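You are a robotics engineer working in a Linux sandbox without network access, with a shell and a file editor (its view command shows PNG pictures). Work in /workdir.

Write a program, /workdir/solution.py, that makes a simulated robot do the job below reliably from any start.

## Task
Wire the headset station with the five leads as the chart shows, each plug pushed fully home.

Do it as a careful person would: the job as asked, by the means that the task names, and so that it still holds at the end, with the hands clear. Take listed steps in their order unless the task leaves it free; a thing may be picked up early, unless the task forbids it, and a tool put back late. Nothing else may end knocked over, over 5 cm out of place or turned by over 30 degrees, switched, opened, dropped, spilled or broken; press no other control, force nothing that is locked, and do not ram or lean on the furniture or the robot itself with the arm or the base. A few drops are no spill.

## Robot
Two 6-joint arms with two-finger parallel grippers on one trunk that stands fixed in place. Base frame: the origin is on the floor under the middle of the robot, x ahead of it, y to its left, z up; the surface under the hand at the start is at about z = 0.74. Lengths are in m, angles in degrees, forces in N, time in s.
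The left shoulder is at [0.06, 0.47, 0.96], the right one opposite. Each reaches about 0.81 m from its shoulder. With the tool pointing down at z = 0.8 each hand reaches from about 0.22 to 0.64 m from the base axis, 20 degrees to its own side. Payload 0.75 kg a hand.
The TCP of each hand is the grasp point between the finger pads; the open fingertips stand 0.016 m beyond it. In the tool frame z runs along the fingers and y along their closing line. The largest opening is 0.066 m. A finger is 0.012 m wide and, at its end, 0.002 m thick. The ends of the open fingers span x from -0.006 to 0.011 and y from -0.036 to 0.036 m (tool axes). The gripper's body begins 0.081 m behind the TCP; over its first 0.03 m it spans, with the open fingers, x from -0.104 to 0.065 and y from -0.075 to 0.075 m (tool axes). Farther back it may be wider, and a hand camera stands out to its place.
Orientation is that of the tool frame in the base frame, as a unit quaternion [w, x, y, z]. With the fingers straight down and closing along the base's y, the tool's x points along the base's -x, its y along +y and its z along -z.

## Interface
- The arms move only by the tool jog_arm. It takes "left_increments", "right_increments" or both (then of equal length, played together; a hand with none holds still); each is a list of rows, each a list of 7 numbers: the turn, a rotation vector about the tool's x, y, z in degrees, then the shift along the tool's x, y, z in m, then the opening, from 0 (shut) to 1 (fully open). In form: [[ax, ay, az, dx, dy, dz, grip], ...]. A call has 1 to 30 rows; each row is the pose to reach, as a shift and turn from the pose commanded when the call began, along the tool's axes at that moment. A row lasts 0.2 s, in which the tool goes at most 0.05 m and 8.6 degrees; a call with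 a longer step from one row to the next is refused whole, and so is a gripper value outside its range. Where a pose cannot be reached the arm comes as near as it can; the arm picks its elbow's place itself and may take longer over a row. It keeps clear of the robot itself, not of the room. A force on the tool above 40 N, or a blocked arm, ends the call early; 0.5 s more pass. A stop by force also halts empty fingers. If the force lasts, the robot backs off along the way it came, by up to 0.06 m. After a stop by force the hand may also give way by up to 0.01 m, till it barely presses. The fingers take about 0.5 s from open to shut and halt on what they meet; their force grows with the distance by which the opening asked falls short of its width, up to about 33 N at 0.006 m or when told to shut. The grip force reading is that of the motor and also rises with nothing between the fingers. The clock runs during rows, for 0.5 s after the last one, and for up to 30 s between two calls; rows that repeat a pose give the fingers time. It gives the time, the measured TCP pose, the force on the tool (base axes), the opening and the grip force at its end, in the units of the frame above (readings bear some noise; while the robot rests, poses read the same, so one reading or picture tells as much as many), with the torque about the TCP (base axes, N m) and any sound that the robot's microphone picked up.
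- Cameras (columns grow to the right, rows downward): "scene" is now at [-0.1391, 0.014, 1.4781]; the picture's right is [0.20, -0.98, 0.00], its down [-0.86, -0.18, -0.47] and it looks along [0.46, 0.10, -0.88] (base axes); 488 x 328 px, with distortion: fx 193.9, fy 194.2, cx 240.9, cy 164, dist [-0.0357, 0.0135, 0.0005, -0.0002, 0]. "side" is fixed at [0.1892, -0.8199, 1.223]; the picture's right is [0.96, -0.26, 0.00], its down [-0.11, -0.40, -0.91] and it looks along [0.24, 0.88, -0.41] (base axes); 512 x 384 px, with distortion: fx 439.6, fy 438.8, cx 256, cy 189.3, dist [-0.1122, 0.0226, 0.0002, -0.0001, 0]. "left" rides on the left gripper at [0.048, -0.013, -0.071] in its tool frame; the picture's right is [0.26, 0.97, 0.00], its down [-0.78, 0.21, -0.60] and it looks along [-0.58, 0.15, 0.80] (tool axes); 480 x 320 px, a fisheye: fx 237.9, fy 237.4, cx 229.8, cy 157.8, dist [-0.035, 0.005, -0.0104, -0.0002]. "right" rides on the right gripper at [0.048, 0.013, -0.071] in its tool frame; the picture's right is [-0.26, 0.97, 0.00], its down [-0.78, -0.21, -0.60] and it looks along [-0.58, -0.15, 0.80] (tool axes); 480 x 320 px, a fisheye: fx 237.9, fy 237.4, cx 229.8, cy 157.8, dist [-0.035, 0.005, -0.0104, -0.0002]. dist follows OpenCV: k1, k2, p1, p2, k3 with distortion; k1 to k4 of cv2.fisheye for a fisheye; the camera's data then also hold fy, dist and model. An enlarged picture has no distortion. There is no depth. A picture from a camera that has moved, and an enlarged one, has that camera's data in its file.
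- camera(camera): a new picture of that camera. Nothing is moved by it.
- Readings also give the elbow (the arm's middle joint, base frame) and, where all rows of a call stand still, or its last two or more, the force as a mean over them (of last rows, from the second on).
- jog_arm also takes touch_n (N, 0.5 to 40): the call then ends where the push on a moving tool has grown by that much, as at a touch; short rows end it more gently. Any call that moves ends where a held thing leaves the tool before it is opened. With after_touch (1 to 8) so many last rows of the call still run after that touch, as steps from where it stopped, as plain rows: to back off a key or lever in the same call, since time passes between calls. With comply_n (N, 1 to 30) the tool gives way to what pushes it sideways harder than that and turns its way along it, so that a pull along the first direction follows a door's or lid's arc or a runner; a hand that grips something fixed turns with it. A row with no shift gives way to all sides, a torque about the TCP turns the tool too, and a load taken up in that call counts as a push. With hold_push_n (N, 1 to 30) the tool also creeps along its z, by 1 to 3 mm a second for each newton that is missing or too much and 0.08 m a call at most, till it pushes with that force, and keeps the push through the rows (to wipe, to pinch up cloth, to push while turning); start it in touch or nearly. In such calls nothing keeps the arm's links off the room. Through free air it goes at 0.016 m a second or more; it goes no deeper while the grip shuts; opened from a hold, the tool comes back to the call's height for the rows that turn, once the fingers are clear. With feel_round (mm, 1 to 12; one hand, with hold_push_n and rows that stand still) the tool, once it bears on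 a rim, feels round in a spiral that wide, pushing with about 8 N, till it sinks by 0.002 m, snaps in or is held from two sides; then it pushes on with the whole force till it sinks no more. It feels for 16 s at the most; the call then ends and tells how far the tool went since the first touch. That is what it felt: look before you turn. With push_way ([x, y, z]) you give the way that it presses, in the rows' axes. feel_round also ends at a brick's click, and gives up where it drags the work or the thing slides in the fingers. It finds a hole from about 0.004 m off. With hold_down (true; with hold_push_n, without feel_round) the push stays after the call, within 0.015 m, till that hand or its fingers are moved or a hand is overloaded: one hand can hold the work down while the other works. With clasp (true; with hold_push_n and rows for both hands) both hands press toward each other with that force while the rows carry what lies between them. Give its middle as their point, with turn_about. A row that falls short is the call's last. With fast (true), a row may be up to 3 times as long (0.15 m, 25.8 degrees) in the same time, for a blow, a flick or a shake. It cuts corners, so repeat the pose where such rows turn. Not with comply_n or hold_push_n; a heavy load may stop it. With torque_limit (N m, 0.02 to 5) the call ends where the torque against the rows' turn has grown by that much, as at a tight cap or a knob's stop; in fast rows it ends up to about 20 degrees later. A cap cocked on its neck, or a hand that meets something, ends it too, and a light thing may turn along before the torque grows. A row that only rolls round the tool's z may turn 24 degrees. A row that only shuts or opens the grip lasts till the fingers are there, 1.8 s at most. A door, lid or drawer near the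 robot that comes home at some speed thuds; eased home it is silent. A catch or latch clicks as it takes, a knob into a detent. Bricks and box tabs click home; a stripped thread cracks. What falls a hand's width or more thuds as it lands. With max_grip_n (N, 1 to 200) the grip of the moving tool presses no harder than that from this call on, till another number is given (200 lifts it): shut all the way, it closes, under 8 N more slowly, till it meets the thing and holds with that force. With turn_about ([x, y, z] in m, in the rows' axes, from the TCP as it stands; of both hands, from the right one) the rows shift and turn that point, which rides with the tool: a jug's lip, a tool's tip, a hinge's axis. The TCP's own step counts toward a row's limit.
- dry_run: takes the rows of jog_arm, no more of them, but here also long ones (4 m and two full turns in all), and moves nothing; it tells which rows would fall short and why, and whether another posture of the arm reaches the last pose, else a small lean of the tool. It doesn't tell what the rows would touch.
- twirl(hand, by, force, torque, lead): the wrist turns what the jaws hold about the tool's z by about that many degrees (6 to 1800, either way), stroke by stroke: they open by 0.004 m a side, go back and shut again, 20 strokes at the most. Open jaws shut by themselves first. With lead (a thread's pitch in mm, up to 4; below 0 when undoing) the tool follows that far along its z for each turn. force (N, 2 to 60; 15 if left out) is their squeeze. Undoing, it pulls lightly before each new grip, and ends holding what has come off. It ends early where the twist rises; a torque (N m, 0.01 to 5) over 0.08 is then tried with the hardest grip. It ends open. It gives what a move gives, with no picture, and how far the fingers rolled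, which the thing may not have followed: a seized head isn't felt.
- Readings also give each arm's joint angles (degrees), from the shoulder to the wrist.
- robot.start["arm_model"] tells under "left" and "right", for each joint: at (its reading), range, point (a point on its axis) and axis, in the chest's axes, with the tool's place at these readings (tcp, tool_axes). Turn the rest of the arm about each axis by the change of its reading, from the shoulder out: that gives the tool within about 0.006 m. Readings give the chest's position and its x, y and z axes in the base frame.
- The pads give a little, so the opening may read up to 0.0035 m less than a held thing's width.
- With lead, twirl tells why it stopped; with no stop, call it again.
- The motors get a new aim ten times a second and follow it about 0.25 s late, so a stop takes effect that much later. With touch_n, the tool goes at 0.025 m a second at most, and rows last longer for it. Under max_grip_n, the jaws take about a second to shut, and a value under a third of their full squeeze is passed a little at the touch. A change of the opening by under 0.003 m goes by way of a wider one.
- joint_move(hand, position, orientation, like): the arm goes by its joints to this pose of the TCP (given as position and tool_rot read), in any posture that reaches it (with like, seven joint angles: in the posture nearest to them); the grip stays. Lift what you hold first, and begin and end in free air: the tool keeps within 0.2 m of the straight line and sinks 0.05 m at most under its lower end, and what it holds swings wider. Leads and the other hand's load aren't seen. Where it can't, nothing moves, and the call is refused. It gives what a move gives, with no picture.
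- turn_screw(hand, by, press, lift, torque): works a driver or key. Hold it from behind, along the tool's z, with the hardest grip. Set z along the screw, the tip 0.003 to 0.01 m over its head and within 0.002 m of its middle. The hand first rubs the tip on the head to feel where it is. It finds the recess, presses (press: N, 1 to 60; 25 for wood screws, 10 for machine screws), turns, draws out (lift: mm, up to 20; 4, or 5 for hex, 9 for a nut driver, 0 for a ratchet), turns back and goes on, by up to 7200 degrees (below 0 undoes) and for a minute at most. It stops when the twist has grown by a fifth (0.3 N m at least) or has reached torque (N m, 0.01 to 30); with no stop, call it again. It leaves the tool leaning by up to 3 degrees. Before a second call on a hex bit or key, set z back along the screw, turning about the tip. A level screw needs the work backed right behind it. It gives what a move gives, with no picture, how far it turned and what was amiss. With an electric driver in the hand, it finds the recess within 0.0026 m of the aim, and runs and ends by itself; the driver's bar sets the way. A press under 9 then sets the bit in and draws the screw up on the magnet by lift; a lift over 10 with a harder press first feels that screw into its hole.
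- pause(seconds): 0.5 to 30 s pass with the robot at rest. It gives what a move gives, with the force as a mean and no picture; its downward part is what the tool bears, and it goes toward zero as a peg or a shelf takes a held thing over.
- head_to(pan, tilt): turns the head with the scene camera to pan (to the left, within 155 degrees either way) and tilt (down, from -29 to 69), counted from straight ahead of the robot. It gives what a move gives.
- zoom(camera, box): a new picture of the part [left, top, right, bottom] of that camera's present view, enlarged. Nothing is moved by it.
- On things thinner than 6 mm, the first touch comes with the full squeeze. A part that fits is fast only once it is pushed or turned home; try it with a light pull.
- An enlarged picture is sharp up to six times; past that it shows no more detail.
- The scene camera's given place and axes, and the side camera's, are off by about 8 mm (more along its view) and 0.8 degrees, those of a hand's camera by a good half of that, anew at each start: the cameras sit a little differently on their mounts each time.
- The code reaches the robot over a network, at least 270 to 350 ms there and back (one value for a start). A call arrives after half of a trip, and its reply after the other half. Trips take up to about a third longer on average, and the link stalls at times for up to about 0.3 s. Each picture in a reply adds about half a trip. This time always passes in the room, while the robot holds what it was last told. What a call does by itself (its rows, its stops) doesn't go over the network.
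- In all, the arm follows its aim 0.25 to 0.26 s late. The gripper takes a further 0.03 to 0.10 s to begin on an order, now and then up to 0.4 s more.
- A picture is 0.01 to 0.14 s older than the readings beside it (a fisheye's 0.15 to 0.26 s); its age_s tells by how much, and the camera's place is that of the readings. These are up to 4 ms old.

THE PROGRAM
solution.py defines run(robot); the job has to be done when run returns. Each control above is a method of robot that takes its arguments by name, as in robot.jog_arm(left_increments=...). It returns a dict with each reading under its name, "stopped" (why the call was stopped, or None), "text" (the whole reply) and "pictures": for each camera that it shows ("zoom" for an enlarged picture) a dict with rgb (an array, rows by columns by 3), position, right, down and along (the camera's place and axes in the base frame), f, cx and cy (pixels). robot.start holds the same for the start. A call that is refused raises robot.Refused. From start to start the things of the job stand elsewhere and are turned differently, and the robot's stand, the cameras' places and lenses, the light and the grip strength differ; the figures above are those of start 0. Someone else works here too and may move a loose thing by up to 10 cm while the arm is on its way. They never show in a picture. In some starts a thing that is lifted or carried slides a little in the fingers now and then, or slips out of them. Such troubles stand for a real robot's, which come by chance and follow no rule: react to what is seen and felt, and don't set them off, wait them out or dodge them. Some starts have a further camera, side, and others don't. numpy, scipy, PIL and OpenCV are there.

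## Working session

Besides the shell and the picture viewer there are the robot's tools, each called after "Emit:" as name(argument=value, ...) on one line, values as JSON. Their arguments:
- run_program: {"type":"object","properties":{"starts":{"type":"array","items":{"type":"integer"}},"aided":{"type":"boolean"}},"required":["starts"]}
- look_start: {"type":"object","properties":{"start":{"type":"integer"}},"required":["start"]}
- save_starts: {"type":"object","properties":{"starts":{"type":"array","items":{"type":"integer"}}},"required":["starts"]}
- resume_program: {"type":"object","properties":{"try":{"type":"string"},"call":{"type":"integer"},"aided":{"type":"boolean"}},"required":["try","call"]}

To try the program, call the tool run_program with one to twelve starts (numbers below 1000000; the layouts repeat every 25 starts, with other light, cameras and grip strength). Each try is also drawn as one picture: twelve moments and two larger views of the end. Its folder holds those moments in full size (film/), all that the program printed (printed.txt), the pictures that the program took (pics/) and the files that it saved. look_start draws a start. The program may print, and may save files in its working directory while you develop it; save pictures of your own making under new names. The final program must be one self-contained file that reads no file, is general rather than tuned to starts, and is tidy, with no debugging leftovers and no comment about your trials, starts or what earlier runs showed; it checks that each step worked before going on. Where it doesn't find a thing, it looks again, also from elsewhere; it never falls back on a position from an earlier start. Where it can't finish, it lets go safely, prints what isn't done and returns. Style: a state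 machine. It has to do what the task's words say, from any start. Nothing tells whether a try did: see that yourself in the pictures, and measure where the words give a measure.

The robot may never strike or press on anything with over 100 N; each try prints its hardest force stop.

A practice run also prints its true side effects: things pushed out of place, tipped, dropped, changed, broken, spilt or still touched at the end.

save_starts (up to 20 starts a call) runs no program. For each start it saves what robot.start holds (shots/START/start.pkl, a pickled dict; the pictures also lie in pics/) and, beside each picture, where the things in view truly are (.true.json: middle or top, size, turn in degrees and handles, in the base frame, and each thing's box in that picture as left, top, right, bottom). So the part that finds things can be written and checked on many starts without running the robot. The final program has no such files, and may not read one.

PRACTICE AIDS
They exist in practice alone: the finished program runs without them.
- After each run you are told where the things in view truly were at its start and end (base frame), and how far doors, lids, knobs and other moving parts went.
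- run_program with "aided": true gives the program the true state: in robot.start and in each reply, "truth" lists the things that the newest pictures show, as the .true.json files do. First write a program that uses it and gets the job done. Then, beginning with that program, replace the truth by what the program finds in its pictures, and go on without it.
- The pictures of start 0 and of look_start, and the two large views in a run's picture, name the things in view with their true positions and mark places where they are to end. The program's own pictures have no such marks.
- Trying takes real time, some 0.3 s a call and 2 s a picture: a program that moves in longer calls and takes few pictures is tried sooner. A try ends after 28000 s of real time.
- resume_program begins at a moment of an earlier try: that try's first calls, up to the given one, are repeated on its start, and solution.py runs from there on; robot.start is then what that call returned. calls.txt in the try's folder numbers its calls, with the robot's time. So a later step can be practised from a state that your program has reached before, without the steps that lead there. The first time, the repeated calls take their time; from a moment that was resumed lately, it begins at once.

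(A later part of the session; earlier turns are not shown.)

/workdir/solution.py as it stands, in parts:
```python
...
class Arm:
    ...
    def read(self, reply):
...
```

```bash
cd /workdir && cat src/55_cameras.py src/60_plan.py; sed -n 280,318p src/70_wiring.py; cat src/90_run.py
```

```text
# ---------------------------------------------------------------------------------------------
# The cameras: on each hand, and on the head
# ---------------------------------------------------------------------------------------------

def enlarge(robot, camera, point, size):
    """A view round a point of a camera's own frame, so many pixels of its whole picture wide."""
    lens = robot.start["pictures"][camera]
    off_axis = math.atan2(math.hypot(*point[:2]), point[2])
    height, width = lens["rgb"].shape[:2]
    if camera in SIDE:
        radius, shape = off_axis * np.polyval([*lens["dist"][::-1], 1], off_axis ** 2), np.array([1, 1])
    else:
        radius = math.tan(off_axis) * np.polyval([*lens["dist"][1::-1], 1], math.tan(off_axis) ** 2)
        shape = np.array([1, height / width])
    half = shape * size / 2
    middle = np.clip([lens["cx"], lens["cy"]] + lens["f"] * radius * unit(point[:2]), half, [width, height] - half)
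    reply = robot.zoom(camera=camera, box=[*(middle - half).tolist(), *(middle + half).tolist()])
    return View(reply["pictures"]["zoom"])


class Hand(Arm):
    """An arm with its camera."""

    def __init__(self, robot, side):
        super().__init__(robot, side)
        self.mount = inverse(self.pose) @ View(robot.start["pictures"][side]).pose
        self.slant_doubt, self.slant_joints = np.full(3, math.radians(4) ** 2), self.joints

    def look(self, point, size):
        """A view round a point of the base frame, with the fingers marked as hiding it."""
        view = enlarge(self.robot, self.side, apply(inverse(self.pose @ self.mount), point), size)
        view.pose = self.pose @ self.mount
        view.hidden = view.covered([apply(inverse(self.mount), part) for part in fingers(self.width)], view.f / 80)
        return view

    def set_square(self, fit, front):
        """Corrects the slant by a fit of a front, which is known to be turned like this one. Returns the fit's pose."""
        error = Rotation.from_matrix((front @ inverse(self.pose @ self.mount @ fit.pose))[:3, :3]).as_rotvec()
        self.slant_doubt += (0.04 * np.radians(np.abs(self.joints - self.slant_joints).max())) ** 2
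        gain = self.slant_doubt / (self.slant_doubt + fit.sigma[3:] ** 2 + math.radians(0.5) ** 2)
        self.slant = Rotation.from_rotvec(gain * error).as_matrix() @ self.slant
        self.slant_doubt, self.slant_joints = self.slant_doubt * (1 - gain), self.joints
        return self.pose @ self.mount @ fit.pose


class Head:
    """The scene camera, turned to the table."""

    def __init__(self, robot, pan, tilt):
        self.robot = robot
        robot.head_to(pan=pan, tilt=tilt)
        self.wide = enlarge(robot, "scene", [0, 0, 1], 300)
        self.pose = self.wide.pose

    def look(self, point, breadth):
        """A view round a point of the base frame that spans about that breadth there."""
        seen = apply(inverse(self.pose), point)
        view = enlarge(self.robot, "scene", seen, self.robot.start["pictures"]["scene"]["f"] * breadth / seen[2])
        view.pose = self.pose
        return view

    def align(self, believed, measured):
        """Turns the camera's pose so that what seemed to lie at one point lies at the other."""
        eye = self.pose[:3, 3]
        swing = Rotation.from_rotvec(np.cross(unit(believed - eye), unit(measured - eye)))
        self.pose = pose(eye, swing.as_matrix() @ self.pose[:3, :3])


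# ---------------------------------------------------------------------------------------------
# Planning: which lead comes next, which hand takes a plug, how it holds it, and where it brings it
# ---------------------------------------------------------------------------------------------

TILTS = range(-24, 46, 3)
BACKS = {0.36: 0.35, 0.55: 0.0, 0.75: 0.2, 1.27: 0.7, 1.65: 1.2}      # each with its cost
HAND_BODY = np.vstack([box(np.linspace(-104, 65, 7), np.linspace(-75, 75, 7), (-81, -111)),
                       box((35, 62), (-25, 25), [-68])]) * MM
LEAD_SPAN = 0.27          # a plug is put down no farther than this from its seated other end


@dataclass(frozen=True)
class Hold:
    side: str
    tilt: float           # degrees by which the fingers lean toward the plug's tip
    back: float           # where they cross the plug, in lengths of its body from the front; over 1: on its lead

    @functools.cache
    def tool(self, plug):
        """The tool in the plug's frame, the fingertips just clear of what the plug lies on."""
        tilt = math.radians(self.tilt)
        height = 5 * abs(math.sin(tilt)) + 0.5 - plug.body[2] / 2
        fingertips = np.array([-self.back * plug.body[0] - height * math.tan(tilt), 0, height]) * MM
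        return aim(fingertips, 0, self.tilt) @ up(-16)

    @property
    def cost(self):
        return ((self.tilt - 21) / 45) ** 2 + BACKS[self.back]


HOLDS = [Hold(side, tilt, back) for side in SIDE for tilt in TILTS for back in BACKS]


@dataclass
class Plan:
    cost: float
    hold: Hold
    spot: np.ndarray      # where the plug is put down on the way; None if it goes to its socket


@functools.cache
def hand_points(opening):
    """Points on the surface of a hand that is open by so many mm, in the tool frame."""
    shares = np.linspace(0, 1, 9)[:, None, None]
    finger = (FINGER[:4] * (1 - shares) + FINGER[4:] * shares).reshape(-1, 3)
    return np.vstack([*fingers(opening * MM, (finger, KNUCKLE)), HAND_BODY])


def finger_gaps(table, lying, back):
    """For the right and the left finger: how far from the plug's axis it best goes down, and how much it meets."""
    half = lying.shape.body[1] / 2 if back < 1 else BOOT[1]
    gaps, along = np.array([1.8, 3, 5]), -back * lying.shape.body[0] + np.arange(-8, 7, 1.5)
    result = []
    for side in (-1, 1):
        swept = np.array([box(along, side * (half + np.linspace(0.8, gap + 3, 8)), [0]) for gap in gaps]) * MM
        crowded = table.clutter(apply(lying.pose, swept), lying)
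        best = np.argmin(crowded * (1 + gaps / 30) - 0.035 * gaps)
        result.append((half + gaps[best], np.min(crowded * (gaps + 2) / 6 + 0.02 * (5 - gaps))))
    return result


class Planner:
    def __init__(self, station):
        self.station = station
        self.tables = []          # the latest views of the whole table
        self.failed = []          # grasps that have failed: how the plug lay, and the hold
        self.refused = []         # pushes that have failed: the socket and the hold

    def pose_cost(self, side, tool, opening, apart_from=None):
        """How awkward a tool pose is, for the arm and for what stands near; infinite if it won't do."""
        cost = float(strain(side, tool))
        if cost == math.inf:
            return cost
        room = min(self.station.clearance(apply(tool, hand_points(opening)), apart_from),
                   apply(tool, HAND_BODY)[:, 2].min() - TABLE)
        return cost + max(1 - room / (8 * MM), 0) ** 2 if room > 1 * MM else math.inf

    def viewpoint(self, target, sides=tuple(SIDE)):
        """The easiest hand and tool pose for a look at a front from above and before it."""
        options = [(side, aim(target + [-back, 0, 0.065], 0, tilt), abs(tilt - 24) / 60 + 8 * (back - 0.03))
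                   for side in sides for tilt in range(12, 41, 4) for back in (0.03, 0.05)]
        return min(options, key=lambda option: option[2] + self.pose_cost(*option[:2], 66))[:2]

    def covering(self, colour, places):
        """From 0 to 1 for each place: how surely it will lie under or inside a lead's loop once that is seated."""
        ends = np.array([self.station.home(socket)[:2, 3] for socket in CHART if socket.colour == colour])
        before, beside = np.moveaxis(np.abs(places[..., :2] - ends.mean(axis=0)), -1, 0)
        half = abs(ends[0, 1] - ends[1, 1]) / 2
        margin = np.interp(before, (0.06, 0.1), (0.05, 0.035))
        return np.clip((0.235 - 0.3 * half - before) / 0.04, 0, 1) * np.clip((half + margin - beside) / 0.03, 0, 1)

    def lead_order(self, colours, loose):
        """The order in which the fewest loose plugs have to make way for loops; outer ones do so more easily."""
        ys = [lying.middle[1] for lying in loose.values()]
        burden = Counter()
        for (socket, lying), colour in itertools.product(loose.items(), colours):
            between = sum(other.colour != socket.colour and y > lying.middle[1] for other, y in zip(loose, ys))
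            outer = between in (0, sum(other.colour != socket.colour for other in loose))
            burden[colour, socket.colour] += self.covering(colour, lying.middle) * (1 if outer else 2.5)
        return min(itertools.permutations(colours),
                   key=lambda order: sum(burden[pair] for pair in itertools.combinations(order, 2)))

    def seatings(self, socket):
        """The holds with which a plug can be pushed into a socket, and their costs."""
        plug, home = socket.plug, self.station.home(socket)
        refused = [hold for other, hold in self.refused if other == socket]
        costs = {hold: self.pose_cost(hold.side, home @ ahead(1) @ hold.tool(plug), plug.body[1] + 10, socket)
                 + strain(hold.side, home @ ahead(5) @ hold.tool(plug)) / 4
                 + sum(0.6 for other in refused if other.side == hold.side and abs(hold.tilt - other.tilt) < 7)
                 for hold in HOLDS if hold.tilt > 0 and hold.back < 1}
        return {hold: cost for hold, cost in costs.items() if cost < math.inf}

    def picks(self, lying, tables):
        """The holds with which a lying plug can be taken, and their costs."""
        crowding = {back: max(sum(met for _, met in finger_gaps(table, lying, back)) for table in tables)
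                    for back in BACKS}
        failed = [hold for other, hold in self.failed if other.apart(lying) < 20 * MM]
        costs = {hold: self.pose_cost(hold.side, lying.pose @ hold.tool(lying.shape), lying.shape.body[1] + 10)
                 + hold.cost + 3 * crowding[hold.back]
                 + sum(0.9 * (hold.back == other.back) + 0.5 * (abs(hold.tilt - other.tilt) < 10) for other in failed)
                 for hold in HOLDS}
        return {hold: cost for hold, cost in costs.items() if cost < math.inf}

    def tugging(self, socket, lying):
        """A stretch of a lead by which its loose plug can be drawn into the open, and the hold for it; or None."""
        def cost(stretch):
            place = stretch.middle
            if partner(socket) in self.station.filled:
                astray = -min(np.linalg.norm(place - self.station.home(partner(socket))[:3, 3]), 0.2)
            else:
                astray = 0 if lying is None else stretch.apart(lying)
            tried = sum(other.apart(stretch) < 20 * MM for other, _ in self.failed)
            return 20 * astray + 30 * abs(self.station.gap(place) - 0.09) + 0.5 * tried - 2 * stretch.score

        stretches = [stretch for table in self.tables for stretch in table.stretches(socket.colour)
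                     if stretch.middle[0] > 0.36 and self.station.gap(stretch.middle) > 0.06]
        for stretch in sorted(stretches, key=cost)[:4]:
            picks = {hold: cost for hold, cost in self.picks(stretch, self.tables).items() if hold.back == 0.55}
            if picks:
                return stretch, min(picks, key=picks.get)
        return None

    def spots(self, socket, lying):
        """Poses in which a plug might be put down, each turned as its lead would pull it, and their costs."""
        station, home = self.station, self.station.home(partner(socket))
        seated = partner(socket) in station.filled
        height = TABLE + socket.plug.body[2] / 2 * MM
        places = box(np.arange(0.33, station.lane() - 0.01, 0.015), np.arange(-0.52, 0.53, 0.015), [height])
        if seated:
            places = places[np.linalg.norm(places - home[:3, 3], axis=1) < LEAD_SPAN]
        x, y, _ = (places - apply(home if seated else levelled(lying.pose), [-0.13, 0, 0])).T
        spots = pose(places, turn("z", 0.6 * np.degrees(np.arctan2(y, np.maximum(x, 0.05)))))
        room = apply(spots, box(np.arange(-62, 18, 3), np.arange(-21, 22, 3), [0]) * MM)
        clutter = np.max([table.clutter(room, lying) for table in self.tables], axis=0)
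        unseen = 1 - np.any([table.shows(room) for table in self.tables], axis=0).mean(axis=1)
        return spots, 5 * clutter + 2 * unseen + np.linalg.norm(places - lying.pose[:3, 3], axis=1)

    def stepped(self, lying, step):
        """Poses in which a plug might be put down, shifted and headed about as a step says, and their costs."""
        length, _, height = lying.shape.body
        back, yaw, _ = box(np.arange(0, 0.09, 0.01), (-20, -10, 0, 10, 20), [0]).T
        middle = (lying.middle + step[:3, 3]) * [1, 1, 0] + [0, 0, TABLE + height / 2 * MM]
        spots = pose(middle - back[:, None] * step[:3, 0], turn("z", heading(step) + yaw)) @ ahead(length / 2)
        return spots, np.where(spots[:, 0, 3] < self.station.lane() + 0.02, 25 * back + np.abs(yaw) / 30, math.inf)

    def onward(self, socket, spots, seatings):
        """What it will cost to bring a plug from each spot to its socket, should it turn a little when let go."""
        options = [(hold, cost + hold.cost) for hold, cost in seatings.items() if hold.back == 0.55]
        costs = [np.min([np.full(len(spots), 6.0)] + [
            cost + strain(hold.side, spots @ pose([0.01, 0, 0], turn("z", yaw)) @ hold.tool(socket.plug))
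            for hold, cost in options], axis=0) for yaw in (-20, 20)]
        return np.mean(costs, axis=0) + np.linalg.norm((spots - self.station.home(socket))[:, :3, 3], axis=1)

    def relay(self, shape, picks, spots, costs):
        """The best plan that puts a plug down on one of these spots, or None. One on its side is rolled over."""
        roll = min(math.degrees(math.atan2(*shape.body[1:])) + 10, 48)
        releases, plans = [spots], []
        if shape.tipped:
            releases = [up(7) @ spots @ pose(rotation=turn("x", way * roll)) for way in (-1, 1)]
        for hold, release in itertools.product(sorted(picks, key=picks.get)[:60], releases):
            totals = picks[hold] + costs + strain(hold.side, release @ hold.tool(shape))
            plans += [Plan(totals[index], hold, release[index]) for index in np.argsort(totals)[:3]]
        for plan in sorted(plans, key=lambda plan: plan.cost):
            tool = plan.spot @ plan.hold.tool(shape)
            if plan.cost + self.pose_cost(plan.hold.side, tool, shape.body[1] + 10) < math.inf:
                return plan
        return None

    def plans(self, socket, lying, picks, make_way):
        """The best direct plan of each hand and the best by way of a spot; only the last if the plug is to make way."""
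        spots, costs = self.spots(socket, lying)
        plans = []
        if make_way:
            middles = spots[:, :3, 3] - 0.016 * spots[:, :3, 0]
            costs = costs + 4 * np.max([self.covering(colour, middles) for colour in make_way], axis=0)
        else:
            seatings = self.seatings(socket)
            costs = costs + self.onward(socket, spots, seatings)
            for side in SIDE if not lying.shape.tipped else ():
                direct = [Plan(cost + picks[hold], hold, None) for hold, cost in seatings.items()
                          if hold in picks and hold.side == side]
                plans.append(min(direct, key=lambda plan: plan.cost, default=None))
        return [plan for plan in plans + [self.relay(lying.shape, picks, spots, costs)] if plan is not None]
        plans = {socket: self.make_plan(socket, loose[socket], planner.picks(loose[socket], planner.tables), make_way)
                 for socket, make_way in wanted.items() if socket in loose}

        def trouble(socket):
            plan, other = plans.get(socket), loose.get(partner(socket))
            if plan is None:
                return math.inf
            goal = plan.spot if wanted[socket] else self.station.home(socket)
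            ys = sorted([loose[socket].middle[1], goal[1, 3]])
            crosses = other is not None and ys[0] < other.middle[1] < ys[1]
            return min(plan.cost, 1 + plan.cost / 3) + 2 * crosses + 0.7 * self.setbacks[socket]

        socket = self.socket = min(wanted, key=trouble)
        self.lying, self.plan, self.make_way, self.changes = loose.get(socket), plans.get(socket), wanted[socket], 0
        if self.misses[socket] >= (1 if self.plan is None else 3):
            return self.tug
        return self.search if self.plan is None else self.sight_socket

    def tug(self):
        """A plug that can't be had is drawn into the open by its lead."""
        self.setback("the plug is to be drawn out by its lead")
        self.misses[self.socket] = 0
        found = self.planner.tugging(self.socket, self.lying)
        if found is None:
            return self.choose
        thought, hold = found
        hand, self.plan = self.use(hold.side), Plan(0, hold, None)
        self.planner.failed.append(found)
        hand.opening = 0.05
        for height, size in ((70, 240), (27, 170)):
            hand.travel(up(height) @ thought.pose @ hold.tool(STRETCH), CRUISE if height > 50 else 0)
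            seen = Tabletop(hand.look(thought.middle, size), self.station, 0.2).stretches(self.socket.colour)
            if not seen:
                return self.survey
            thought = max(seen, key=lambda stretch: stretch.score - 30 * stretch.apart(thought))
        hand.opening = 0.018
        hand.move(up(10) @ thought.pose @ hold.tool(STRETCH), 0.006)
        hand.move(up(-5) @ thought.pose @ hold.tool(STRETCH), 0.003, False)
        hand.grip(0, 5)
def run(robot):
    Wiring(robot).run()
```

```bash
cd /workdir && python3 - <<'EOF'
p='src/45_table.py'; s=open(p).read()
s=s.replace("""HEADROOM = 0.35           # by this much, as a logarithm, a white lead is at least brighter than the table
""","""HEADROOM = 0.35           # in log brightness; with less than this left above the table, white is clipped
""")
s=s.replace("""        headroom = light + np.log(261 / (view.grey + 6))      # under glare, white clips at little above the table
""","""        headroom = light + np.log((255 + 6) / (view.grey + 6))
""")
open(p,'w').write(s)
EOF
cat src/*.py > solution.py; cp solution.py tmp/solution_037.py; python3 -c "import ast;ast.parse(open('solution.py').read())"; python3 -m pyflakes solution.py 2>&1 | head; awk 'length>120' solution.py | wc -l; grep -n "open(\|pickle\|truth\|imwrite" solution.py; md5sum solution.py
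```

```text
python3.13: No module named pyflakes
0
134add8c02ca61712a34609f1a2a9dbc  solution.py
```

Emit:
run_program(starts=[200,201,202,203,204,205,206,207,208,209,210,211])

```text
start 200: the program ran to its end; ended at 1159 s after 444 calls; force stops 0; side effects: none; picture: runs/037_start200/film.png
truly, at the start (base frame, m): white lead middle [0.326, -0.013, 0.744]; white plug middle [0.42, 0.054, 0.745], turned -63.0 degrees; white plug middle [0.427, -0.052, 0.745], turned -91.0 degrees; red lead middle [0.372, -0.286, 0.743]; red plug middle [0.477, -0.287, 0.746], turned -104.0 degrees; red plug middle [0.465, -0.334, 0.746], turned -104.0 degrees; black lead middle [0.359, 0.052, 0.743]; black plug middle [0.45, 0.112, 0.746], turned -72.0 degrees; black plug middle [0.475, 0.098, 0.746], turned -62.0 degrees; blue lead middle [0.263, 0.228, 0.743]; blue plug middle [0.363, 0.262, 0.745], turned -84.0 degrees; blue plug middle [0.368, 0.215, 0.745], turned -84.0 degrees; yellow lead middle [0.329, -0.111, 0.743]; yellow plug middle [0.432, -0.089, 0.746], turned -91.0 degrees; yellow plug middle [0.431, -0.137, 0.746], turned -91.0 degrees
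truly, at the end (base frame, m): white lead middle [0.421, 0.247, 0.756]; white plug middle [0.519, 0.304, 0.768], turned -87.0 degrees; white plug middle [0.519, 0.191, 0.769], turned -90.0 degrees; red lead middle [0.429, 0.091, 0.757]; red plug middle [0.52, 0.04, 0.768], turned -90.0 degrees; red plug middle [0.52, 0.139, 0.768], turned -90.0 degrees; black lead middle [0.414, -0.11, 0.752]; black plug middle [0.519, -0.01, 0.768], turned -90.0 degrees; black plug middle [0.519, -0.21, 0.769], turned -91.0 degrees; blue lead middle [0.419, -0.109, 0.757]; blue plug middle [0.519, -0.06, 0.769], turned -90.0 degrees; blue plug middle [0.519, -0.158, 0.769], turned -90.0 degrees; yellow lead middle [0.424, -0.321, 0.755]; yellow plug middle [0.523, -0.262, 0.768], turned -90.0 degrees; yellow plug middle [0.523, -0.38, 0.768], turned -90.0 degrees

start 201: the program ran to its end; ended at 2891 s after 1138 calls; force stops 2, the hardest at 40 N; side effects: none; picture: runs/037_start201/film.png
truly, at the start (base frame, m): white lead middle [0.409, 0.162, 0.743]; white plug middle [0.511, 0.161, 0.744], turned -104.0 degrees; white plug middle [0.503, 0.114, 0.745], turned -104.0 degrees; red lead middle [0.32, -0.145, 0.743]; red plug middle [0.425, -0.141, 0.746], turned -101.0 degrees; red plug middle [0.416, -0.188, 0.746], turned -101.0 degrees; black lead middle [0.364, 0.276, 0.743]; black plug middle [0.483, 0.286, 0.745], turned -97.0 degrees; black plug middle [0.477, 0.239, 0.745], turned -97.0 degrees; blue lead middle [0.403, 0.463, 0.743]; blue plug middle [0.508, 0.463, 0.745], turned -103.0 degrees; blue plug middle [0.498, 0.417, 0.745], turned -103.0 degrees; yellow lead middle [0.327, 0.018, 0.743]; yellow plug middle [0.42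, 0.068, 0.746], turned -75.0 degrees; yellow plug middle [0.432, 0.021, 0.746], turned -75.0 degrees
truly, at the end (base frame, m): white lead middle [0.475, 0.256, 0.767]; white plug middle [0.477, 0.339, 0.754], turned 176.0 degrees; white plug middle [0.518, 0.338, 0.768], turned 99.0 degrees; red lead middle [0.459, 0.277, 0.758]; red plug middle [0.518, 0.289, 0.767], turned -89.0 degrees; red plug middle [0.52, 0.19, 0.768], turned -91.0 degrees; black lead middle [0.417, 0.053, 0.753]; black plug middle [0.518, 0.14, 0.767], turned -90.0 degrees; black plug middle [0.519, -0.06, 0.768], turned -91.0 degrees; blue lead middle [0.469, 0.106, 0.762]; blue plug middle [0.519, 0.091, 0.769], turned -92.0 degrees; blue plug middle [0.518, -0.005, 0.768], turned -98.0 degrees; yellow lead middle [0.424, -0.172, 0.755]; yellow plug middle [0.523, -0.112, 0.768], turned -90.0 degrees; yellow plug middle [0.523, -0.23, 0.768], turned -90.0 degrees
white lead, charger INPUT: the plug has come out of its socket
white lead, charger INPUT: the fingers have not shut on the plug alone
white lead, charger INPUT: the plug has come out of its socket
white lead, power supply USB: the plug has come out of its socket
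white lead, power supply USB: the fingers have not shut on the plug alone
blue lead, link unit USB: the plug has come out of its socket
blue lead, mini computer USB: the plug has come out of its socket
white lead, charger INPUT: the plug has come out of its socket
white lead, charger INPUT: the plug is no longer to be seen
blue lead, link unit USB: the fingers have not shut on the plug alone
blue lead, mini computer USB: the fingers have not shut on the plug alone
white lead, charger INPUT: the plug is no longer to be seen
white lead, charger INPUT: the plug is no longer to be seen
white lead, charger INPUT: the plug is to be drawn out by its lead
blue lead, link unit USB: the plug has come out of its socket
blue lead, mini computer USB: the plug has come out of its socket
white lead, charger INPUT: no such plug where it seemed to lie
white lead, charger INPUT: the plug can't be reached
white lead, charger INPUT: the plug is to be drawn out by its lead
white lead, power supply USB: the plug has come out of its socket
red lead, link unit DC: the plug is not fully home
blue lead, link unit USB: the plug has come out of its socket
blue lead, mini computer USB: the plug has come out of its socket
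white lead, charger INPUT: the plug has come out of its socket
Not done: white lead, charger INPUT.

start 202: the program ran to its end; ended at 1750 s after 671 calls; force stops 1, the hardest at 40 N; side effects: none; picture: runs/037_start202/film.png
truly, at the start (base frame, m): white lead middle [0.322, -0.01, 0.744]; white plug middle [0.423, -0.027, 0.744], turned -112.0 degrees; white plug middle [0.408, -0.072, 0.745], turned -114.0 degrees; red lead middle [0.415, -0.265, 0.744]; red plug middle [0.513, -0.304, 0.746], turned -125.0 degrees; red plug middle [0.486, -0.342, 0.746], turned -127.0 degrees; black lead middle [0.303, 0.061, 0.744]; black plug middle [0.417, 0.104, 0.745], turned -79.0 degrees; black plug middle [0.42, 0.059, 0.745], turned -81.0 degrees; blue lead middle [0.356, 0.176, 0.743]; blue plug middle [0.451, 0.222, 0.745], turned -77.0 degrees; blue plug middle [0.462, 0.175, 0.745], turned -77.0 degrees; yellow lead middle [0.378, -0.215, 0.744]; yellow plug middle [0.458, -0.148, 0.746], turned -63.0 degrees; yellow plug middle [0.481, -0.19, 0.747], turned -65.0 degrees
truly, at the end (base frame, m): white lead middle [0.451, 0.223, 0.759]; white plug middle [0.519, 0.255, 0.769], turned -89.0 degrees; white plug middle [0.519, 0.142, 0.768], turned -92.0 degrees; red lead middle [0.42, 0.04, 0.756]; red plug middle [0.52, 0.089, 0.769], turned -90.0 degrees; red plug middle [0.52, -0.01, 0.769], turned -89.0 degrees; black lead middle [0.416, -0.152, 0.756]; black plug middle [0.519, -0.06, 0.768], turned -89.0 degrees; black plug middle [0.519, -0.259, 0.768], turned -91.0 degrees; blue lead middle [0.449, -0.188, 0.761]; blue plug middle [0.519, -0.11, 0.769], turned 91.0 degrees; blue plug middle [0.519, -0.208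, 0.767], turned -90.0 degrees; yellow lead middle [0.424, -0.37, 0.755]; yellow plug middle [0.523, -0.312, 0.768], turned -90.0 degrees; yellow plug middle [0.523, -0.43, 0.768], turned -90.0 degrees
white lead, charger INPUT: the fingers don't get down beside the plug
white lead, charger INPUT: the fingers don't get down beside the plug
black lead, mini computer VIDEO: the fingers don't get down beside the plug
blue lead, link unit USB: the plug has come out of its socket

start 203: the program ran to its end; ended at 1064 s after 412 calls; force stops 0; side effects: none; picture: runs/037_start203/film.png
truly, at the start (base frame, m): white lead middle [0.266, 0.097, 0.743]; white plug middle [0.356, 0.147, 0.744], turned -75.0 degrees; white plug middle [0.372, 0.101, 0.745], turned -75.0 degrees; red lead middle [0.295, -0.215, 0.743]; red plug middle [0.387, -0.164, 0.746], turned -74.0 degrees; red plug middle [0.4, -0.21, 0.746], turned -74.0 degrees; black lead middle [0.344, 0.247, 0.743]; black plug middle [0.454, 0.202, 0.745], turned -124.0 degrees; black plug middle [0.427, 0.162, 0.745], turned -124.0 degrees; blue lead middle [0.358, 0.359, 0.743]; blue plug middle [0.463, 0.347, 0.745], turned -110.0 degrees; blue plug middle [0.447, 0.302, 0.745], turned -110.0 degrees; yellow lead middle [0.306, 0.036, 0.745]; yellow plug middle [0.408, 0.01, 0.746], turned -118.0 degrees; yellow plug middle [0.385, -0.033, 0.746], turned -118.0 degrees; wiring chart middle [0.728, 0.001, 0.873], turned -82.0 degrees
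truly, at the end (base frame, m): white lead middle [0.371, 0.347, 0.756]; white plug middle [0.469, 0.404, 0.768], turned -87.0 degrees; white plug middle [0.469, 0.291, 0.769], turned -90.0 degrees; red lead middle [0.379, 0.191, 0.758]; red plug middle [0.47, 0.14, 0.769], turned -91.0 degrees; red plug middle [0.47, 0.239, 0.768], turned -90.0 degrees; black lead middle [0.363, -0.01, 0.756]; black plug middle [0.469, 0.09, 0.768], turned -89.0 degrees; black plug middle [0.469, -0.11, 0.769], turned -90.0 degrees; blue lead middle [0.369, -0.008, 0.756]; blue plug middle [0.469, 0.04, 0.769], turned -90.0 degrees; blue plug middle [0.469, -0.058, 0.768], turned -90.0 degrees; yellow lead middle [0.374, -0.221, 0.755]; yellow plug middle [0.473, -0.162, 0.768], turned -90.0 degrees; yellow plug middle [0.473, -0.28, 0.768], turned -90.0 degrees

start 204: the program ran to its end; ended at 1316 s after 529 calls; force stops 0; side effects: none; picture: runs/037_start204/film.png
truly, at the start (base frame, m): white lead middle [0.349, -0.076, 0.742]; white plug middle [0.446, -0.071, 0.744], turned -91.0 degrees; white plug middle [0.449, -0.119, 0.745], turned -91.0 degrees; red lead middle [0.348, -0.361, 0.743]; red plug middle [0.421, -0.286, 0.746], turned -57.0 degrees; red plug middle [0.447, -0.326, 0.746], turned -57.0 degrees; black lead middle [0.28, 0.17, 0.743]; black plug middle [0.398, 0.154, 0.745], turned -110.0 degrees; black plug middle [0.382, 0.108, 0.745], turned -110.0 degrees; blue lead middle [0.286, 0.298, 0.743]; blue plug middle [0.384, 0.337, 0.745], turned -82.0 degrees; blue plug middle [0.391, 0.289, 0.745], turned -82.0 degrees; yellow lead middle [0.28, -0.192, 0.743]; yellow plug middle [0.355, -0.119, 0.746], turned -59.0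 degrees; yellow plug middle [0.38, -0.16, 0.746], turned -59.0 degrees
truly, at the end (base frame, m): white lead middle [0.373, 0.309, 0.757]; white plug middle [0.469, 0.354, 0.768], turned -88.0 degrees; white plug middle [0.468, 0.241, 0.769], turned -91.0 degrees; red lead middle [0.379, 0.14, 0.758]; red plug middle [0.47, 0.09, 0.769], turned -91.0 degrees; red plug middle [0.47, 0.189, 0.769], turned -90.0 degrees; black lead middle [0.363, -0.06, 0.754]; black plug middle [0.469, 0.04, 0.768], turned -90.0 degrees; black plug middle [0.469, -0.16, 0.768], turned -91.0 degrees; blue lead middle [0.379, -0.072, 0.765]; blue plug middle [0.469, -0.01, 0.768], turned -89.0 degrees; blue plug middle [0.469, -0.108, 0.769], turned -90.0 degrees; yellow lead middle [0.374, -0.272, 0.755]; yellow plug middle [0.473, -0.212, 0.768], turned -90.0 degrees; yellow plug middle [0.473, -0.33, 0.768], turned -90.0 degrees
white lead, power supply USB: the fingers don't get down beside the plug
blue lead, mini computer USB: the plug has swivelled in the fingers

start 205: the program ran to its end; ended at 1086 s after 435 calls; force stops 0; side effects: none; picture: runs/037_start205/film.png
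truly, at the start (base frame, m): white lead middle [0.36, 0.039, 0.743]; white plug middle [0.456, 0.004, 0.744], turned -123.0 degrees; white plug middle [0.433, -0.038, 0.745], turned -123.0 degrees; red lead middle [0.351, -0.204, 0.743]; red plug middle [0.454, -0.22, 0.746], turned -112.0 degrees; red plug middle [0.436, -0.265, 0.746], turned -112.0 degrees; black lead middle [0.334, 0.175, 0.743]; black plug middle [0.452, 0.16, 0.745], turned -109.0 degrees; black plug middle [0.437, 0.115, 0.745], turned -109.0 degrees; blue lead middle [0.352, 0.281, 0.743]; blue plug middle [0.446, 0.329, 0.745], turned -76.0 degrees; blue plug middle [0.457, 0.282, 0.745], turned -76.0 degrees; yellow lead middle [0.258, -0.071, 0.743]; yellow plug middle [0.36, -0.045, 0.746], turned -89.0 degrees; yellow plug middle [0.361, -0.093, 0.746], turned -89.0 degrees; wiring chart middle [0.726, 0.108, 0.873], turned -86.0 degrees
truly, at the end (base frame, m): white lead middle [0.371, 0.298, 0.756]; white plug middle [0.47, 0.355, 0.768], turned -88.0 degrees; white plug middle [0.469, 0.241, 0.768], turned -90.0 degrees; red lead middle [0.37, 0.139, 0.756]; red plug middle [0.47, 0.189, 0.769], turned -89.0 degrees; red plug middle [0.47, 0.09, 0.769], turned -90.0 degrees; black lead middle [0.363, -0.063, 0.755]; black plug middle [0.469, 0.039, 0.768], turned -89.0 degrees; black plug middle [0.469, -0.16, 0.768], turned -91.0 degrees; blue lead middle [0.387, -0.084, 0.767]; blue plug middle [0.469, -0.01, 0.768], turned -89.0 degrees; blue plug middle [0.469, -0.108, 0.769], turned -90.0 degrees; yellow lead middle [0.374, -0.271, 0.755]; yellow plug middle [0.473, -0.212, 0.768], turned -90.0 degrees; yellow plug middle [0.473, -0.33, 0.768], turned -90.0 degrees

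start 206: the program ran to its end; ended at 1282 s after 505 calls; force stops 0; side effects: none; picture: runs/037_start206/film.png
truly, at the start (base frame, m): white lead middle [0.333, 0.057, 0.743]; white plug middle [0.424, 0.105, 0.744], turned -75.0 degrees; white plug middle [0.439, 0.059, 0.745], turned -75.0 degrees; red lead middle [0.317, -0.212, 0.743]; red plug middle [0.409, -0.16, 0.746], turned -74.0 degrees; red plug middle [0.422, -0.206, 0.746], turned -74.0 degrees; black lead middle [0.339, 0.243, 0.743]; black plug middle [0.457, 0.226, 0.745], turned -110.0 degrees; black plug middle [0.441, 0.181, 0.745], turned -110.0 degrees; blue lead middle [0.331, 0.375, 0.743]; blue plug middle [0.425, 0.422, 0.745], turned -77.0 degrees; blue plug middle [0.437, 0.375, 0.745], turned -77.0 degrees; yellow lead middle [0.387, -0.121, 0.743]; yellow plug middle [0.469, -0.055, 0.746], turned -64.0 degrees; yellow plug middle [0.49, -0.098, 0.746], turned -64.0 degrees
truly, at the end (base frame, m): white lead middle [0.483, 0.379, 0.755]; white plug middle [0.519, 0.405, 0.77], turned -90.0 degrees; white plug middle [0.519, 0.292, 0.768], turned -92.0 degrees; red lead middle [0.42, 0.19, 0.757]; red plug middle [0.52, 0.239, 0.769], turned -90.0 degrees; red plug middle [0.52, 0.14, 0.769], turned -90.0 degrees; black lead middle [0.413, -0.01, 0.756]; black plug middle [0.519, 0.09, 0.768], turned -88.0 degrees; black plug middle [0.519, -0.11, 0.769], turned -90.0 degrees; blue lead middle [0.419, -0.008, 0.755]; blue plug middle [0.519, 0.04, 0.768], turned -90.0 degrees; blue plug middle [0.519, -0.058, 0.767], turned -90.0 degrees; yellow lead middle [0.424, -0.221, 0.756]; yellow plug middle [0.523, -0.162, 0.769], turned -90.0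 degrees; yellow plug middle [0.523, -0.28, 0.768], turned -90.0 degrees
black lead, mini computer VIDEO: the plug has swivelled in the fingers

start 207: the program ran to its end; ended at 1308 s after 505 calls; force stops 0; side effects: none; picture: runs/037_start207/film.png
truly, at the start (base frame, m): white lead middle [0.403, -0.004, 0.743]; white plug middle [0.499, -0.035, 0.744], turned -121.0 degrees; white plug middle [0.48, -0.079, 0.745], turned -123.0 degrees; red lead middle [0.409, -0.367, 0.743]; red plug middle [0.496, -0.307, 0.746], turned -69.0 degrees; red plug middle [0.513, -0.352, 0.746], turned -69.0 degrees; black lead middle [0.375, 0.101, 0.743]; black plug middle [0.491, 0.123, 0.745], turned -87.0 degrees; black plug middle [0.493, 0.081, 0.745], turned -91.0 degrees; blue lead middle [0.397, 0.226, 0.743]; blue plug middle [0.484, 0.286, 0.745], turned -68.0 degrees; blue plug middle [0.502, 0.241, 0.745], turned -68.0 degrees; yellow lead middle [0.369, -0.202, 0.743]; yellow plug middle [0.472, -0.185, 0.746], turned -94.0 degrees; yellow plug middle [0.469, -0.233, 0.746], turned -94.0 degrees
truly, at the end (base frame, m): white lead middle [0.421, 0.199, 0.756]; white plug middle [0.519, 0.255, 0.768], turned -89.0 degrees; white plug middle [0.519, 0.141, 0.768], turned -91.0 degrees; red lead middle [0.429, 0.041, 0.758]; red plug middle [0.52, -0.01, 0.768], turned -90.0 degrees; red plug middle [0.52, 0.089, 0.768], turned -90.0 degrees; black lead middle [0.413, -0.16, 0.756]; black plug middle [0.519, -0.06, 0.769], turned -90.0 degrees; black plug middle [0.519, -0.26, 0.769], turned -91.0 degrees; blue lead middle [0.419, -0.161, 0.754]; blue plug middle [0.519, -0.11, 0.768], turned -91.0 degrees; blue plug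 middle [0.517, -0.206, 0.768], turned -97.0 degrees; yellow lead middle [0.424, -0.372, 0.755]; yellow plug middle [0.523, -0.312, 0.768], turned -90.0 degrees; yellow plug middle [0.523, -0.43, 0.768], turned -90.0 degrees
blue lead, link unit USB: the plug has come out of its socket

start 208: the program ran to its end; ended at 1086 s after 424 calls; force stops 0; side effects: none; picture: runs/037_start208/film.png
truly, at the start (base frame, m): white lead middle [0.41, 0.105, 0.742]; white plug middle [0.504, 0.155, 0.744], turned -98.0 degrees; white plug middle [0.5, 0.107, 0.745], turned -98.0 degrees; red lead middle [0.316, -0.254, 0.743]; red plug middle [0.421, -0.268, 0.746], turned -111.0 degrees; red plug middle [0.404, -0.313, 0.746], turned -111.0 degrees; black lead middle [0.269, 0.186, 0.743]; black plug middle [0.388, 0.17, 0.745], turned -109.0 degrees; black plug middle [0.372, 0.125, 0.745], turned -109.0 degrees; blue lead middle [0.402, 0.274, 0.743]; blue plug middle [0.503, 0.244, 0.745], turned -119.0 degrees; blue plug middle [0.479, 0.202, 0.745], turned -119.0 degrees; yellow lead middle [0.285, -0.054, 0.743]; yellow plug middle [0.389, -0.033, 0.746], turned -92.0 degrees; yellow plug middle [0.387, -0.081, 0.746], turned -92.0 degrees; wiring chart middle [0.784, 0.012, 0.873], turned -85.0 degrees
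truly, at the end (base frame, m): white lead middle [0.427, 0.277, 0.756]; white plug middle [0.52, 0.355, 0.768], turned -89.0 degrees; white plug middle [0.519, 0.241, 0.768], turned -90.0 degrees; red lead middle [0.42, 0.14, 0.757]; red plug middle [0.52, 0.189, 0.769], turned -90.0 degrees; red plug middle [0.52, 0.09, 0.769], turned -91.0 degrees; black lead middle [0.413, -0.06, 0.755]; black plug middle [0.519, 0.039, 0.768], turned -89.0 degrees; black plug middle [0.519, -0.16, 0.768], turned -91.0 degrees; blue lead middle [0.419, -0.058, 0.756]; blue plug middle [0.519, -0.01, 0.769], turned -90.0 degrees; blue plug middle [0.519, -0.107, 0.769], turned -92.0 degrees; yellow lead middle [0.424, -0.27, 0.755]; yellow plug middle [0.523, -0.212, 0.769], turned -90.0 degrees; yellow plug middle [0.522, -0.33, 0.768], turned -91.0 degrees

start 209: the program ran to its end; ended at 1047 s after 406 calls; force stops 0; side effects: none; picture: runs/037_start209/film.png
truly, at the start (base frame, m): white lead middle [0.342, 0.017, 0.743]; white plug middle [0.422, 0.082, 0.744], turned -64.0 degrees; white plug middle [0.446, 0.04, 0.745], turned -64.0 degrees; red lead middle [0.271, -0.308, 0.743]; red plug middle [0.347, -0.235, 0.746], turned -60.0 degrees; red plug middle [0.371, -0.277, 0.746], turned -60.0 degrees; black lead middle [0.283, 0.223, 0.743]; black plug middle [0.4, 0.203, 0.745], turned -111.0 degrees; black plug middle [0.383, 0.158, 0.745], turned -111.0 degrees; blue lead middle [0.27, 0.335, 0.743]; blue plug middle [0.37, 0.367, 0.745], turned -85.0 degrees; blue plug middle [0.374, 0.319, 0.745], turned -85.0 degrees; yellow lead middle [0.282, -0.141, 0.743]; yellow plug middle [0.362, -0.073, 0.746], turned -63.0 degrees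; yellow plug middle [0.384, -0.116, 0.746], turned -63.0 degrees
truly, at the end (base frame, m): white lead middle [0.371, 0.297, 0.757]; white plug middle [0.469, 0.354, 0.768], turned -88.0 degrees; white plug middle [0.469, 0.241, 0.769], turned -90.0 degrees; red lead middle [0.379, 0.141, 0.758]; red plug middle [0.47, 0.09, 0.769], turned -91.0 degrees; red plug middle [0.47, 0.189, 0.769], turned -90.0 degrees; black lead middle [0.363, -0.06, 0.756]; black plug middle [0.469, 0.04, 0.768], turned -90.0 degrees; black plug middle [0.469, -0.16, 0.769], turned -90.0 degrees; blue lead middle [0.369, -0.059, 0.756]; blue plug middle [0.469, -0.01, 0.768], turned -90.0 degrees; blue plug middle [0.469, -0.108, 0.768], turned -90.0 degrees; yellow lead middle [0.374, -0.271, 0.755]; yellow plug middle [0.473, -0.212, 0.768], turned -90.0 degrees; yellow plug middle [0.473, -0.33, 0.768], turned -90.0 degrees

start 210: the program ran to its end; ended at 1167 s after 461 calls; force stops 0; side effects: none; picture: runs/037_start210/film.png
truly, at the start (base frame, m): white lead middle [0.393, 0.034, 0.743]; white plug middle [0.486, -0.011, 0.744], turned -129.0 degrees; white plug middle [0.458, -0.05, 0.745], turned -129.0 degrees; red lead middle [0.268, -0.185, 0.743]; red plug middle [0.372, -0.174, 0.746], turned -97.0 degrees; red plug middle [0.366, -0.221, 0.746], turned -97.0 degrees; black lead middle [0.336, 0.14, 0.743]; black plug middle [0.452, 0.109, 0.745], turned -117.0 degrees; black plug middle [0.43, 0.067, 0.745], turned -117.0 degrees; blue lead middle [0.364, 0.288, 0.743]; blue plug middle [0.46, 0.331, 0.745], turned -79.0 degrees; blue plug middle [0.469, 0.284, 0.745], turned -79.0 degrees; yellow lead middle [0.384,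 -0.173, 0.745]; yellow plug middle [0.468, -0.112, 0.746], turned -63.0 degrees; yellow plug middle [0.489, -0.155, 0.746], turned -63.0 degrees
truly, at the end (base frame, m): white lead middle [0.421, 0.247, 0.756]; white plug middle [0.518, 0.304, 0.768], turned -88.0 degrees; white plug middle [0.519, 0.191, 0.769], turned -91.0 degrees; red lead middle [0.429, 0.091, 0.757]; red plug middle [0.52, 0.04, 0.769], turned -90.0 degrees; red plug middle [0.52, 0.139, 0.768], turned -90.0 degrees; black lead middle [0.43, -0.108, 0.755]; black plug middle [0.518, -0.208, 0.768], turned -95.0 degrees; black plug middle [0.518, -0.011, 0.769], turned -87.0 degrees; blue lead middle [0.426, -0.11, 0.759]; blue plug middle [0.519, -0.157, 0.769], turned -91.0 degrees; blue plug middle [0.519, -0.06, 0.768], turned -90.0 degrees; yellow lead middle [0.424, -0.317, 0.755]; yellow plug middle [0.523, -0.262, 0.768], turned -90.0 degrees; yellow plug middle [0.522, -0.38, 0.768], turned -90.0 degrees

start 211: the program ran to its end; ended at 1355 s after 512 calls; force stops 0; side effects: none; picture: runs/037_start211/film.png
truly, at the start (base frame, m): white lead middle [0.308, -0.042, 0.743]; white plug middle [0.396, 0.006, 0.744], turned -73.0 degrees; white plug middle [0.408, -0.018, 0.746], turned -58.0 degrees; red lead middle [0.376, -0.404, 0.743]; red plug middle [0.456, -0.336, 0.746], turned -63.0 degrees; red plug middle [0.478, -0.379, 0.746], turned -63.0 degrees; black lead middle [0.38, 0.138, 0.743]; black plug middle [0.48, 0.202, 0.745], turned -69.0 degrees; black plug middle [0.497, 0.157, 0.745], turned -69.0 degrees; blue lead middle [0.399, 0.291, 0.743]; blue plug middle [0.504, 0.301, 0.745], turned -97.0 degrees; blue plug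 middle [0.498, 0.253, 0.745], turned -97.0 degrees; yellow lead middle [0.398, -0.092, 0.745]; yellow plug middle [0.496, -0.126, 0.746], turned -121.0 degrees; yellow plug middle [0.473, -0.168, 0.746], turned -123.0 degrees; wiring chart middle [0.783, -0.081, 0.873], turned -91.0 degrees
truly, at the end (base frame, m): white lead middle [0.457, 0.277, 0.758]; white plug middle [0.519, 0.305, 0.77], turned -89.0 degrees; white plug middle [0.519, 0.192, 0.768], turned -91.0 degrees; red lead middle [0.429, 0.091, 0.759]; red plug middle [0.52, 0.04, 0.768], turned -90.0 degrees; red plug middle [0.52, 0.139, 0.768], turned -90.0 degrees; black lead middle [0.413, -0.109, 0.754]; black plug middle [0.519, -0.01, 0.768], turned -89.0 degrees; black plug middle [0.519, -0.21, 0.768], turned -91.0 degrees; blue lead middle [0.419, -0.108, 0.755]; blue plug middle [0.519, -0.06, 0.768], turned -90.0 degrees; blue plug middle [0.519, -0.158, 0.768], turned -90.0 degrees; yellow lead middle [0.424, -0.321, 0.755]; yellow plug middle [0.523, -0.262, 0.768], turned -90.0 degrees; yellow plug middle [0.523, -0.38, 0.768], turned -90.0 degrees
blue lead, link unit USB: the fingers don't get down beside the plug
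```

```bash
cd /workdir; cat tmp/top2.py; cat tmp/last.py; ls runs/037_start201/pics | wc -l; head -c 1500 runs/037_start201/calls.txt
```

```text
# top-down surveys of an unlogged run
import sys,json; sys.path.insert(0,'/workdir')
from dev import *
def views(run):
    out=[]
    for f in sorted(glob.glob(f'/workdir/runs/{run}/pics/*_zoom.png'),key=lambda f:int(f.split('/')[-1].split('_')[0])):
        d=json.load(open(f[:-4]+'.json')); d['rgb']=cv2.imread(f)[...,::-1]; out.append((f.split('/')[-1].split('_')[0],d))
    return out
def top(pair,k,yr,xr=(0.2,0.56)):
    xs=np.arange(xr[1],xr[0],-1/k); ys=np.arange(yr[1],yr[0],-1/k); P=np.stack([*np.meshgrid(xs,ys,indexing='ij'),np.full((len(xs),len(ys)),TABLE+0.003)],-1)
    out=np.zeros(P.shape,np.uint8); best=np.full(P.shape[:2],1e9)
    for v in pair:
        px=v.pixels_of(P); d=np.abs(px[...,0]-v.width/2)
        im=cv2.remap(bgr(v,1.2),px[...,0].astype(np.float32),px[...,1].astype(np.float32),cv2.INTER_CUBIC); m=d<best; out[m]=im[m]; best[m]=d[m]
    return out
if __name__=='__main__':
    S=[(n,View(d)) for n,d in views(sys.argv[1]) if d['rgb'].shape[0]<400][1:]
    a,b=map(int,sys.argv[2:4]); yr=tuple(map(float,sys.argv[4:6])); k=490/(yr[1]-yr[0]); ims=[]
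    for (n,u),(_,v) in list(zip(S[::2],S[1::2]))[a:b]:
        im=top((u,v),k,yr); cv2.putText(im,n,(4,16),0,0.6,(0,255,255),2); ims.append(im)
    while len(ims)%4: ims.append(0*ims[0])
    cv2.imwrite('/workdir/tmp/m.png',np.vstack([np.hstack(ims[i:i+4]) for i in range(0,len(ims),4)]))
import sys,glob,cv2,numpy as np
rows=[]
for run in sys.argv[1:]:
    fs=sorted(glob.glob(f'/workdir/runs/{run}/pics/*_zoom.png'),key=lambda f:int(f.split('/')[-1].split('_')[0]))[-10:]
    ims=[cv2.resize(np.clip(cv2.imread(f)[90:390,90:390]*1.35,0,255).astype(np.uint8),(196,196),interpolation=cv2.INTER_AREA)[::-1,::-1].copy() for f in fs]
    cv2.putText(ims[0],run[9:],(3,16),0,0.6,(0,255,255),2); rows.append(np.hstack(ims))
cv2.imwrite('/workdir/tmp/m.png',np.vstack(rows))
686
1 1.8 s joint_move
2 5.1 s jog_arm
3 5.5 s zoom
4 9.7 s jog_arm
5 12.6 s joint_move
6 16.1 s jog_arm
7 16.5 s zoom
8 20.7 s jog_arm
9 22.2 s head_to
10 22.5 s zoom
11 27.6 s jog_arm
12 27.9 s zoom
13 32.0 s jog_arm
14 32.4 s zoom
15 36.5 s jog_arm
16 36.8 s zoom
17 41.0 s jog_arm
18 46.3 s jog_arm
19 46.7 s zoom
20 50.8 s jog_arm
21 51.1 s zoom
22 55.4 s jog_arm
23 55.7 s zoom
24 56.2 s zoom
25 77.9 s jog_arm
26 78.3 s zoom
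27 82.6 s jog_arm
28 83.0 s zoom
29 86.3 s jog_arm
30 88.6 s jog_arm
31 90.5 s jog_arm
32 92.5 s jog_arm
33 96.0 s jog_arm
34 102.0 s jog_arm
35 104.5 s jog_arm
36 106.2 s jog_arm
37 108.8 s jog_arm
38 112.9 s jog_arm
39 113.2 s zoom
40 113.8 s zoom
41 126.0 s jog_arm
42 126.3 s zoom
43 129.8 s jog_arm
44 130.1 s zoom
45 133.3 s jog_arm
46 135.7 s jog_arm
47 137.6 s jog_arm
48 139.7 s jog_arm
49 142.9 s jog_arm
50 147.5 s jog_arm
51 149.9 s jog_arm
52 152.4 s jog_arm
53 155.1 s jog_arm
54 159.1 s jog_arm
55 159.5 s zoom
56 160.0 s zoom
57 173.3 s jog_arm
58 173.6 s zoom
59 178.7 s jog_arm
60 179.1 s zoom
61 184.2 s jog_arm
62 184.6 s zoom
63 188.0 s jog_arm
64 190.2 s jog_arm
65 192.4 s jog_arm
66 195.8 s jog_arm
67 201.5 s jog_arm
68 204.2 s jog_arm
69 204.5 s zoom
70 207.4 s jog_arm
71 207.8 s zoom
72 210.5 s jog_arm
73 212.8 s jog_arm
74 215.0 s jog_arm
75 217.1 s jog_arm
76 219.0 s jog_arm
77 220.9 s jog_arm
78 222.7 s jog_arm
79 225.2 s jog_arm
80 227.9 s jog_arm
81 232.0 s jog_arm
82 232.3 s zoom
83 232.8 s zoom
84 245.1 s jog_arm
85 245.4 s zoom
86 
```

View /workdir/runs/037_start201/film.png

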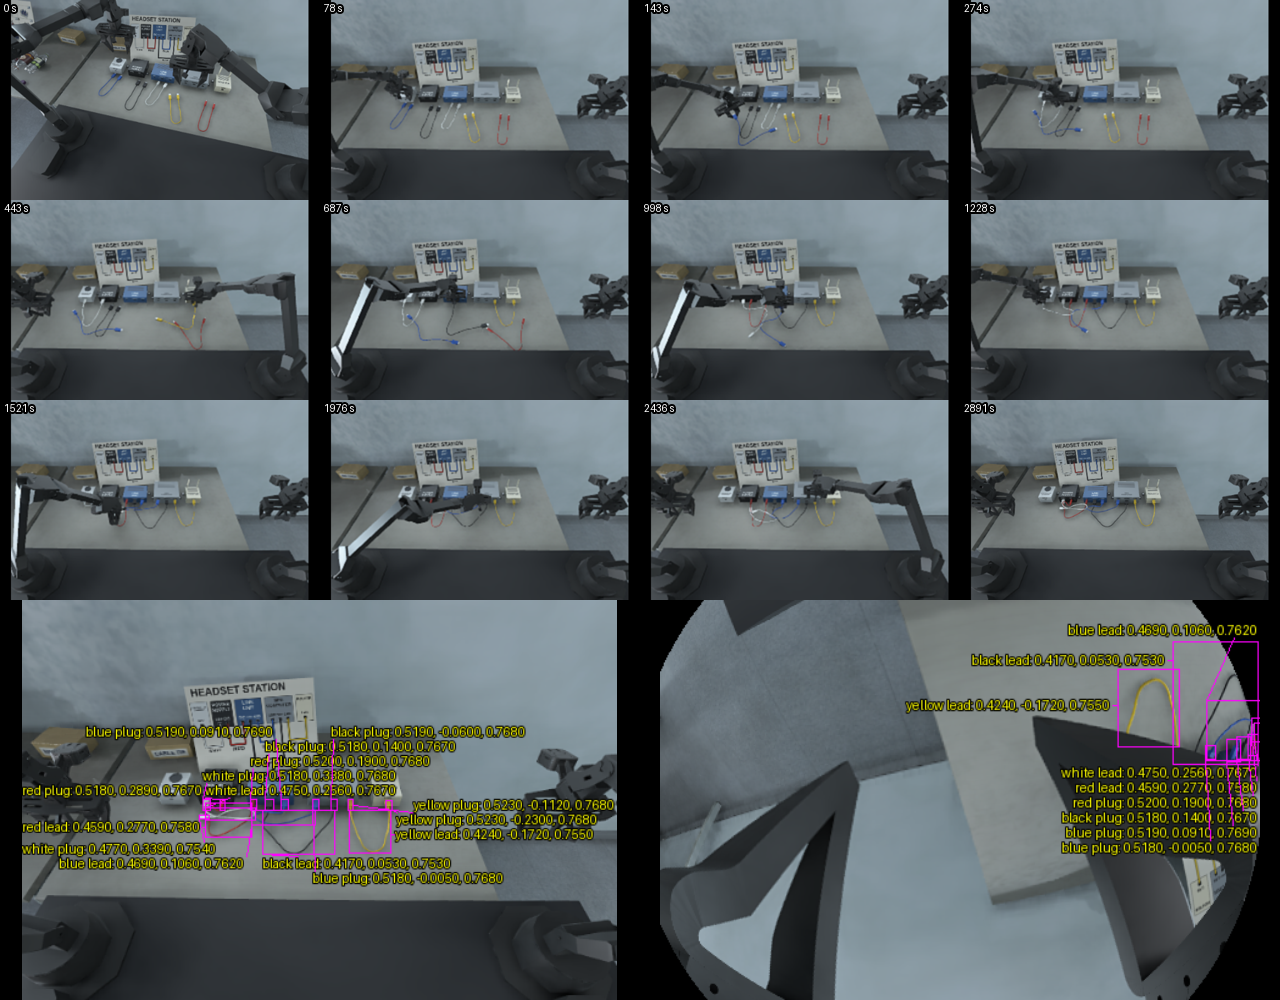

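```bash
cd /workdir && export OMP_NUM_THREADS=1 OPENBLAS_NUM_THREADS=1; python3 tmp/top2.py 037_start201 0 24 -0.15 0.55
```

```text
(no output)
```

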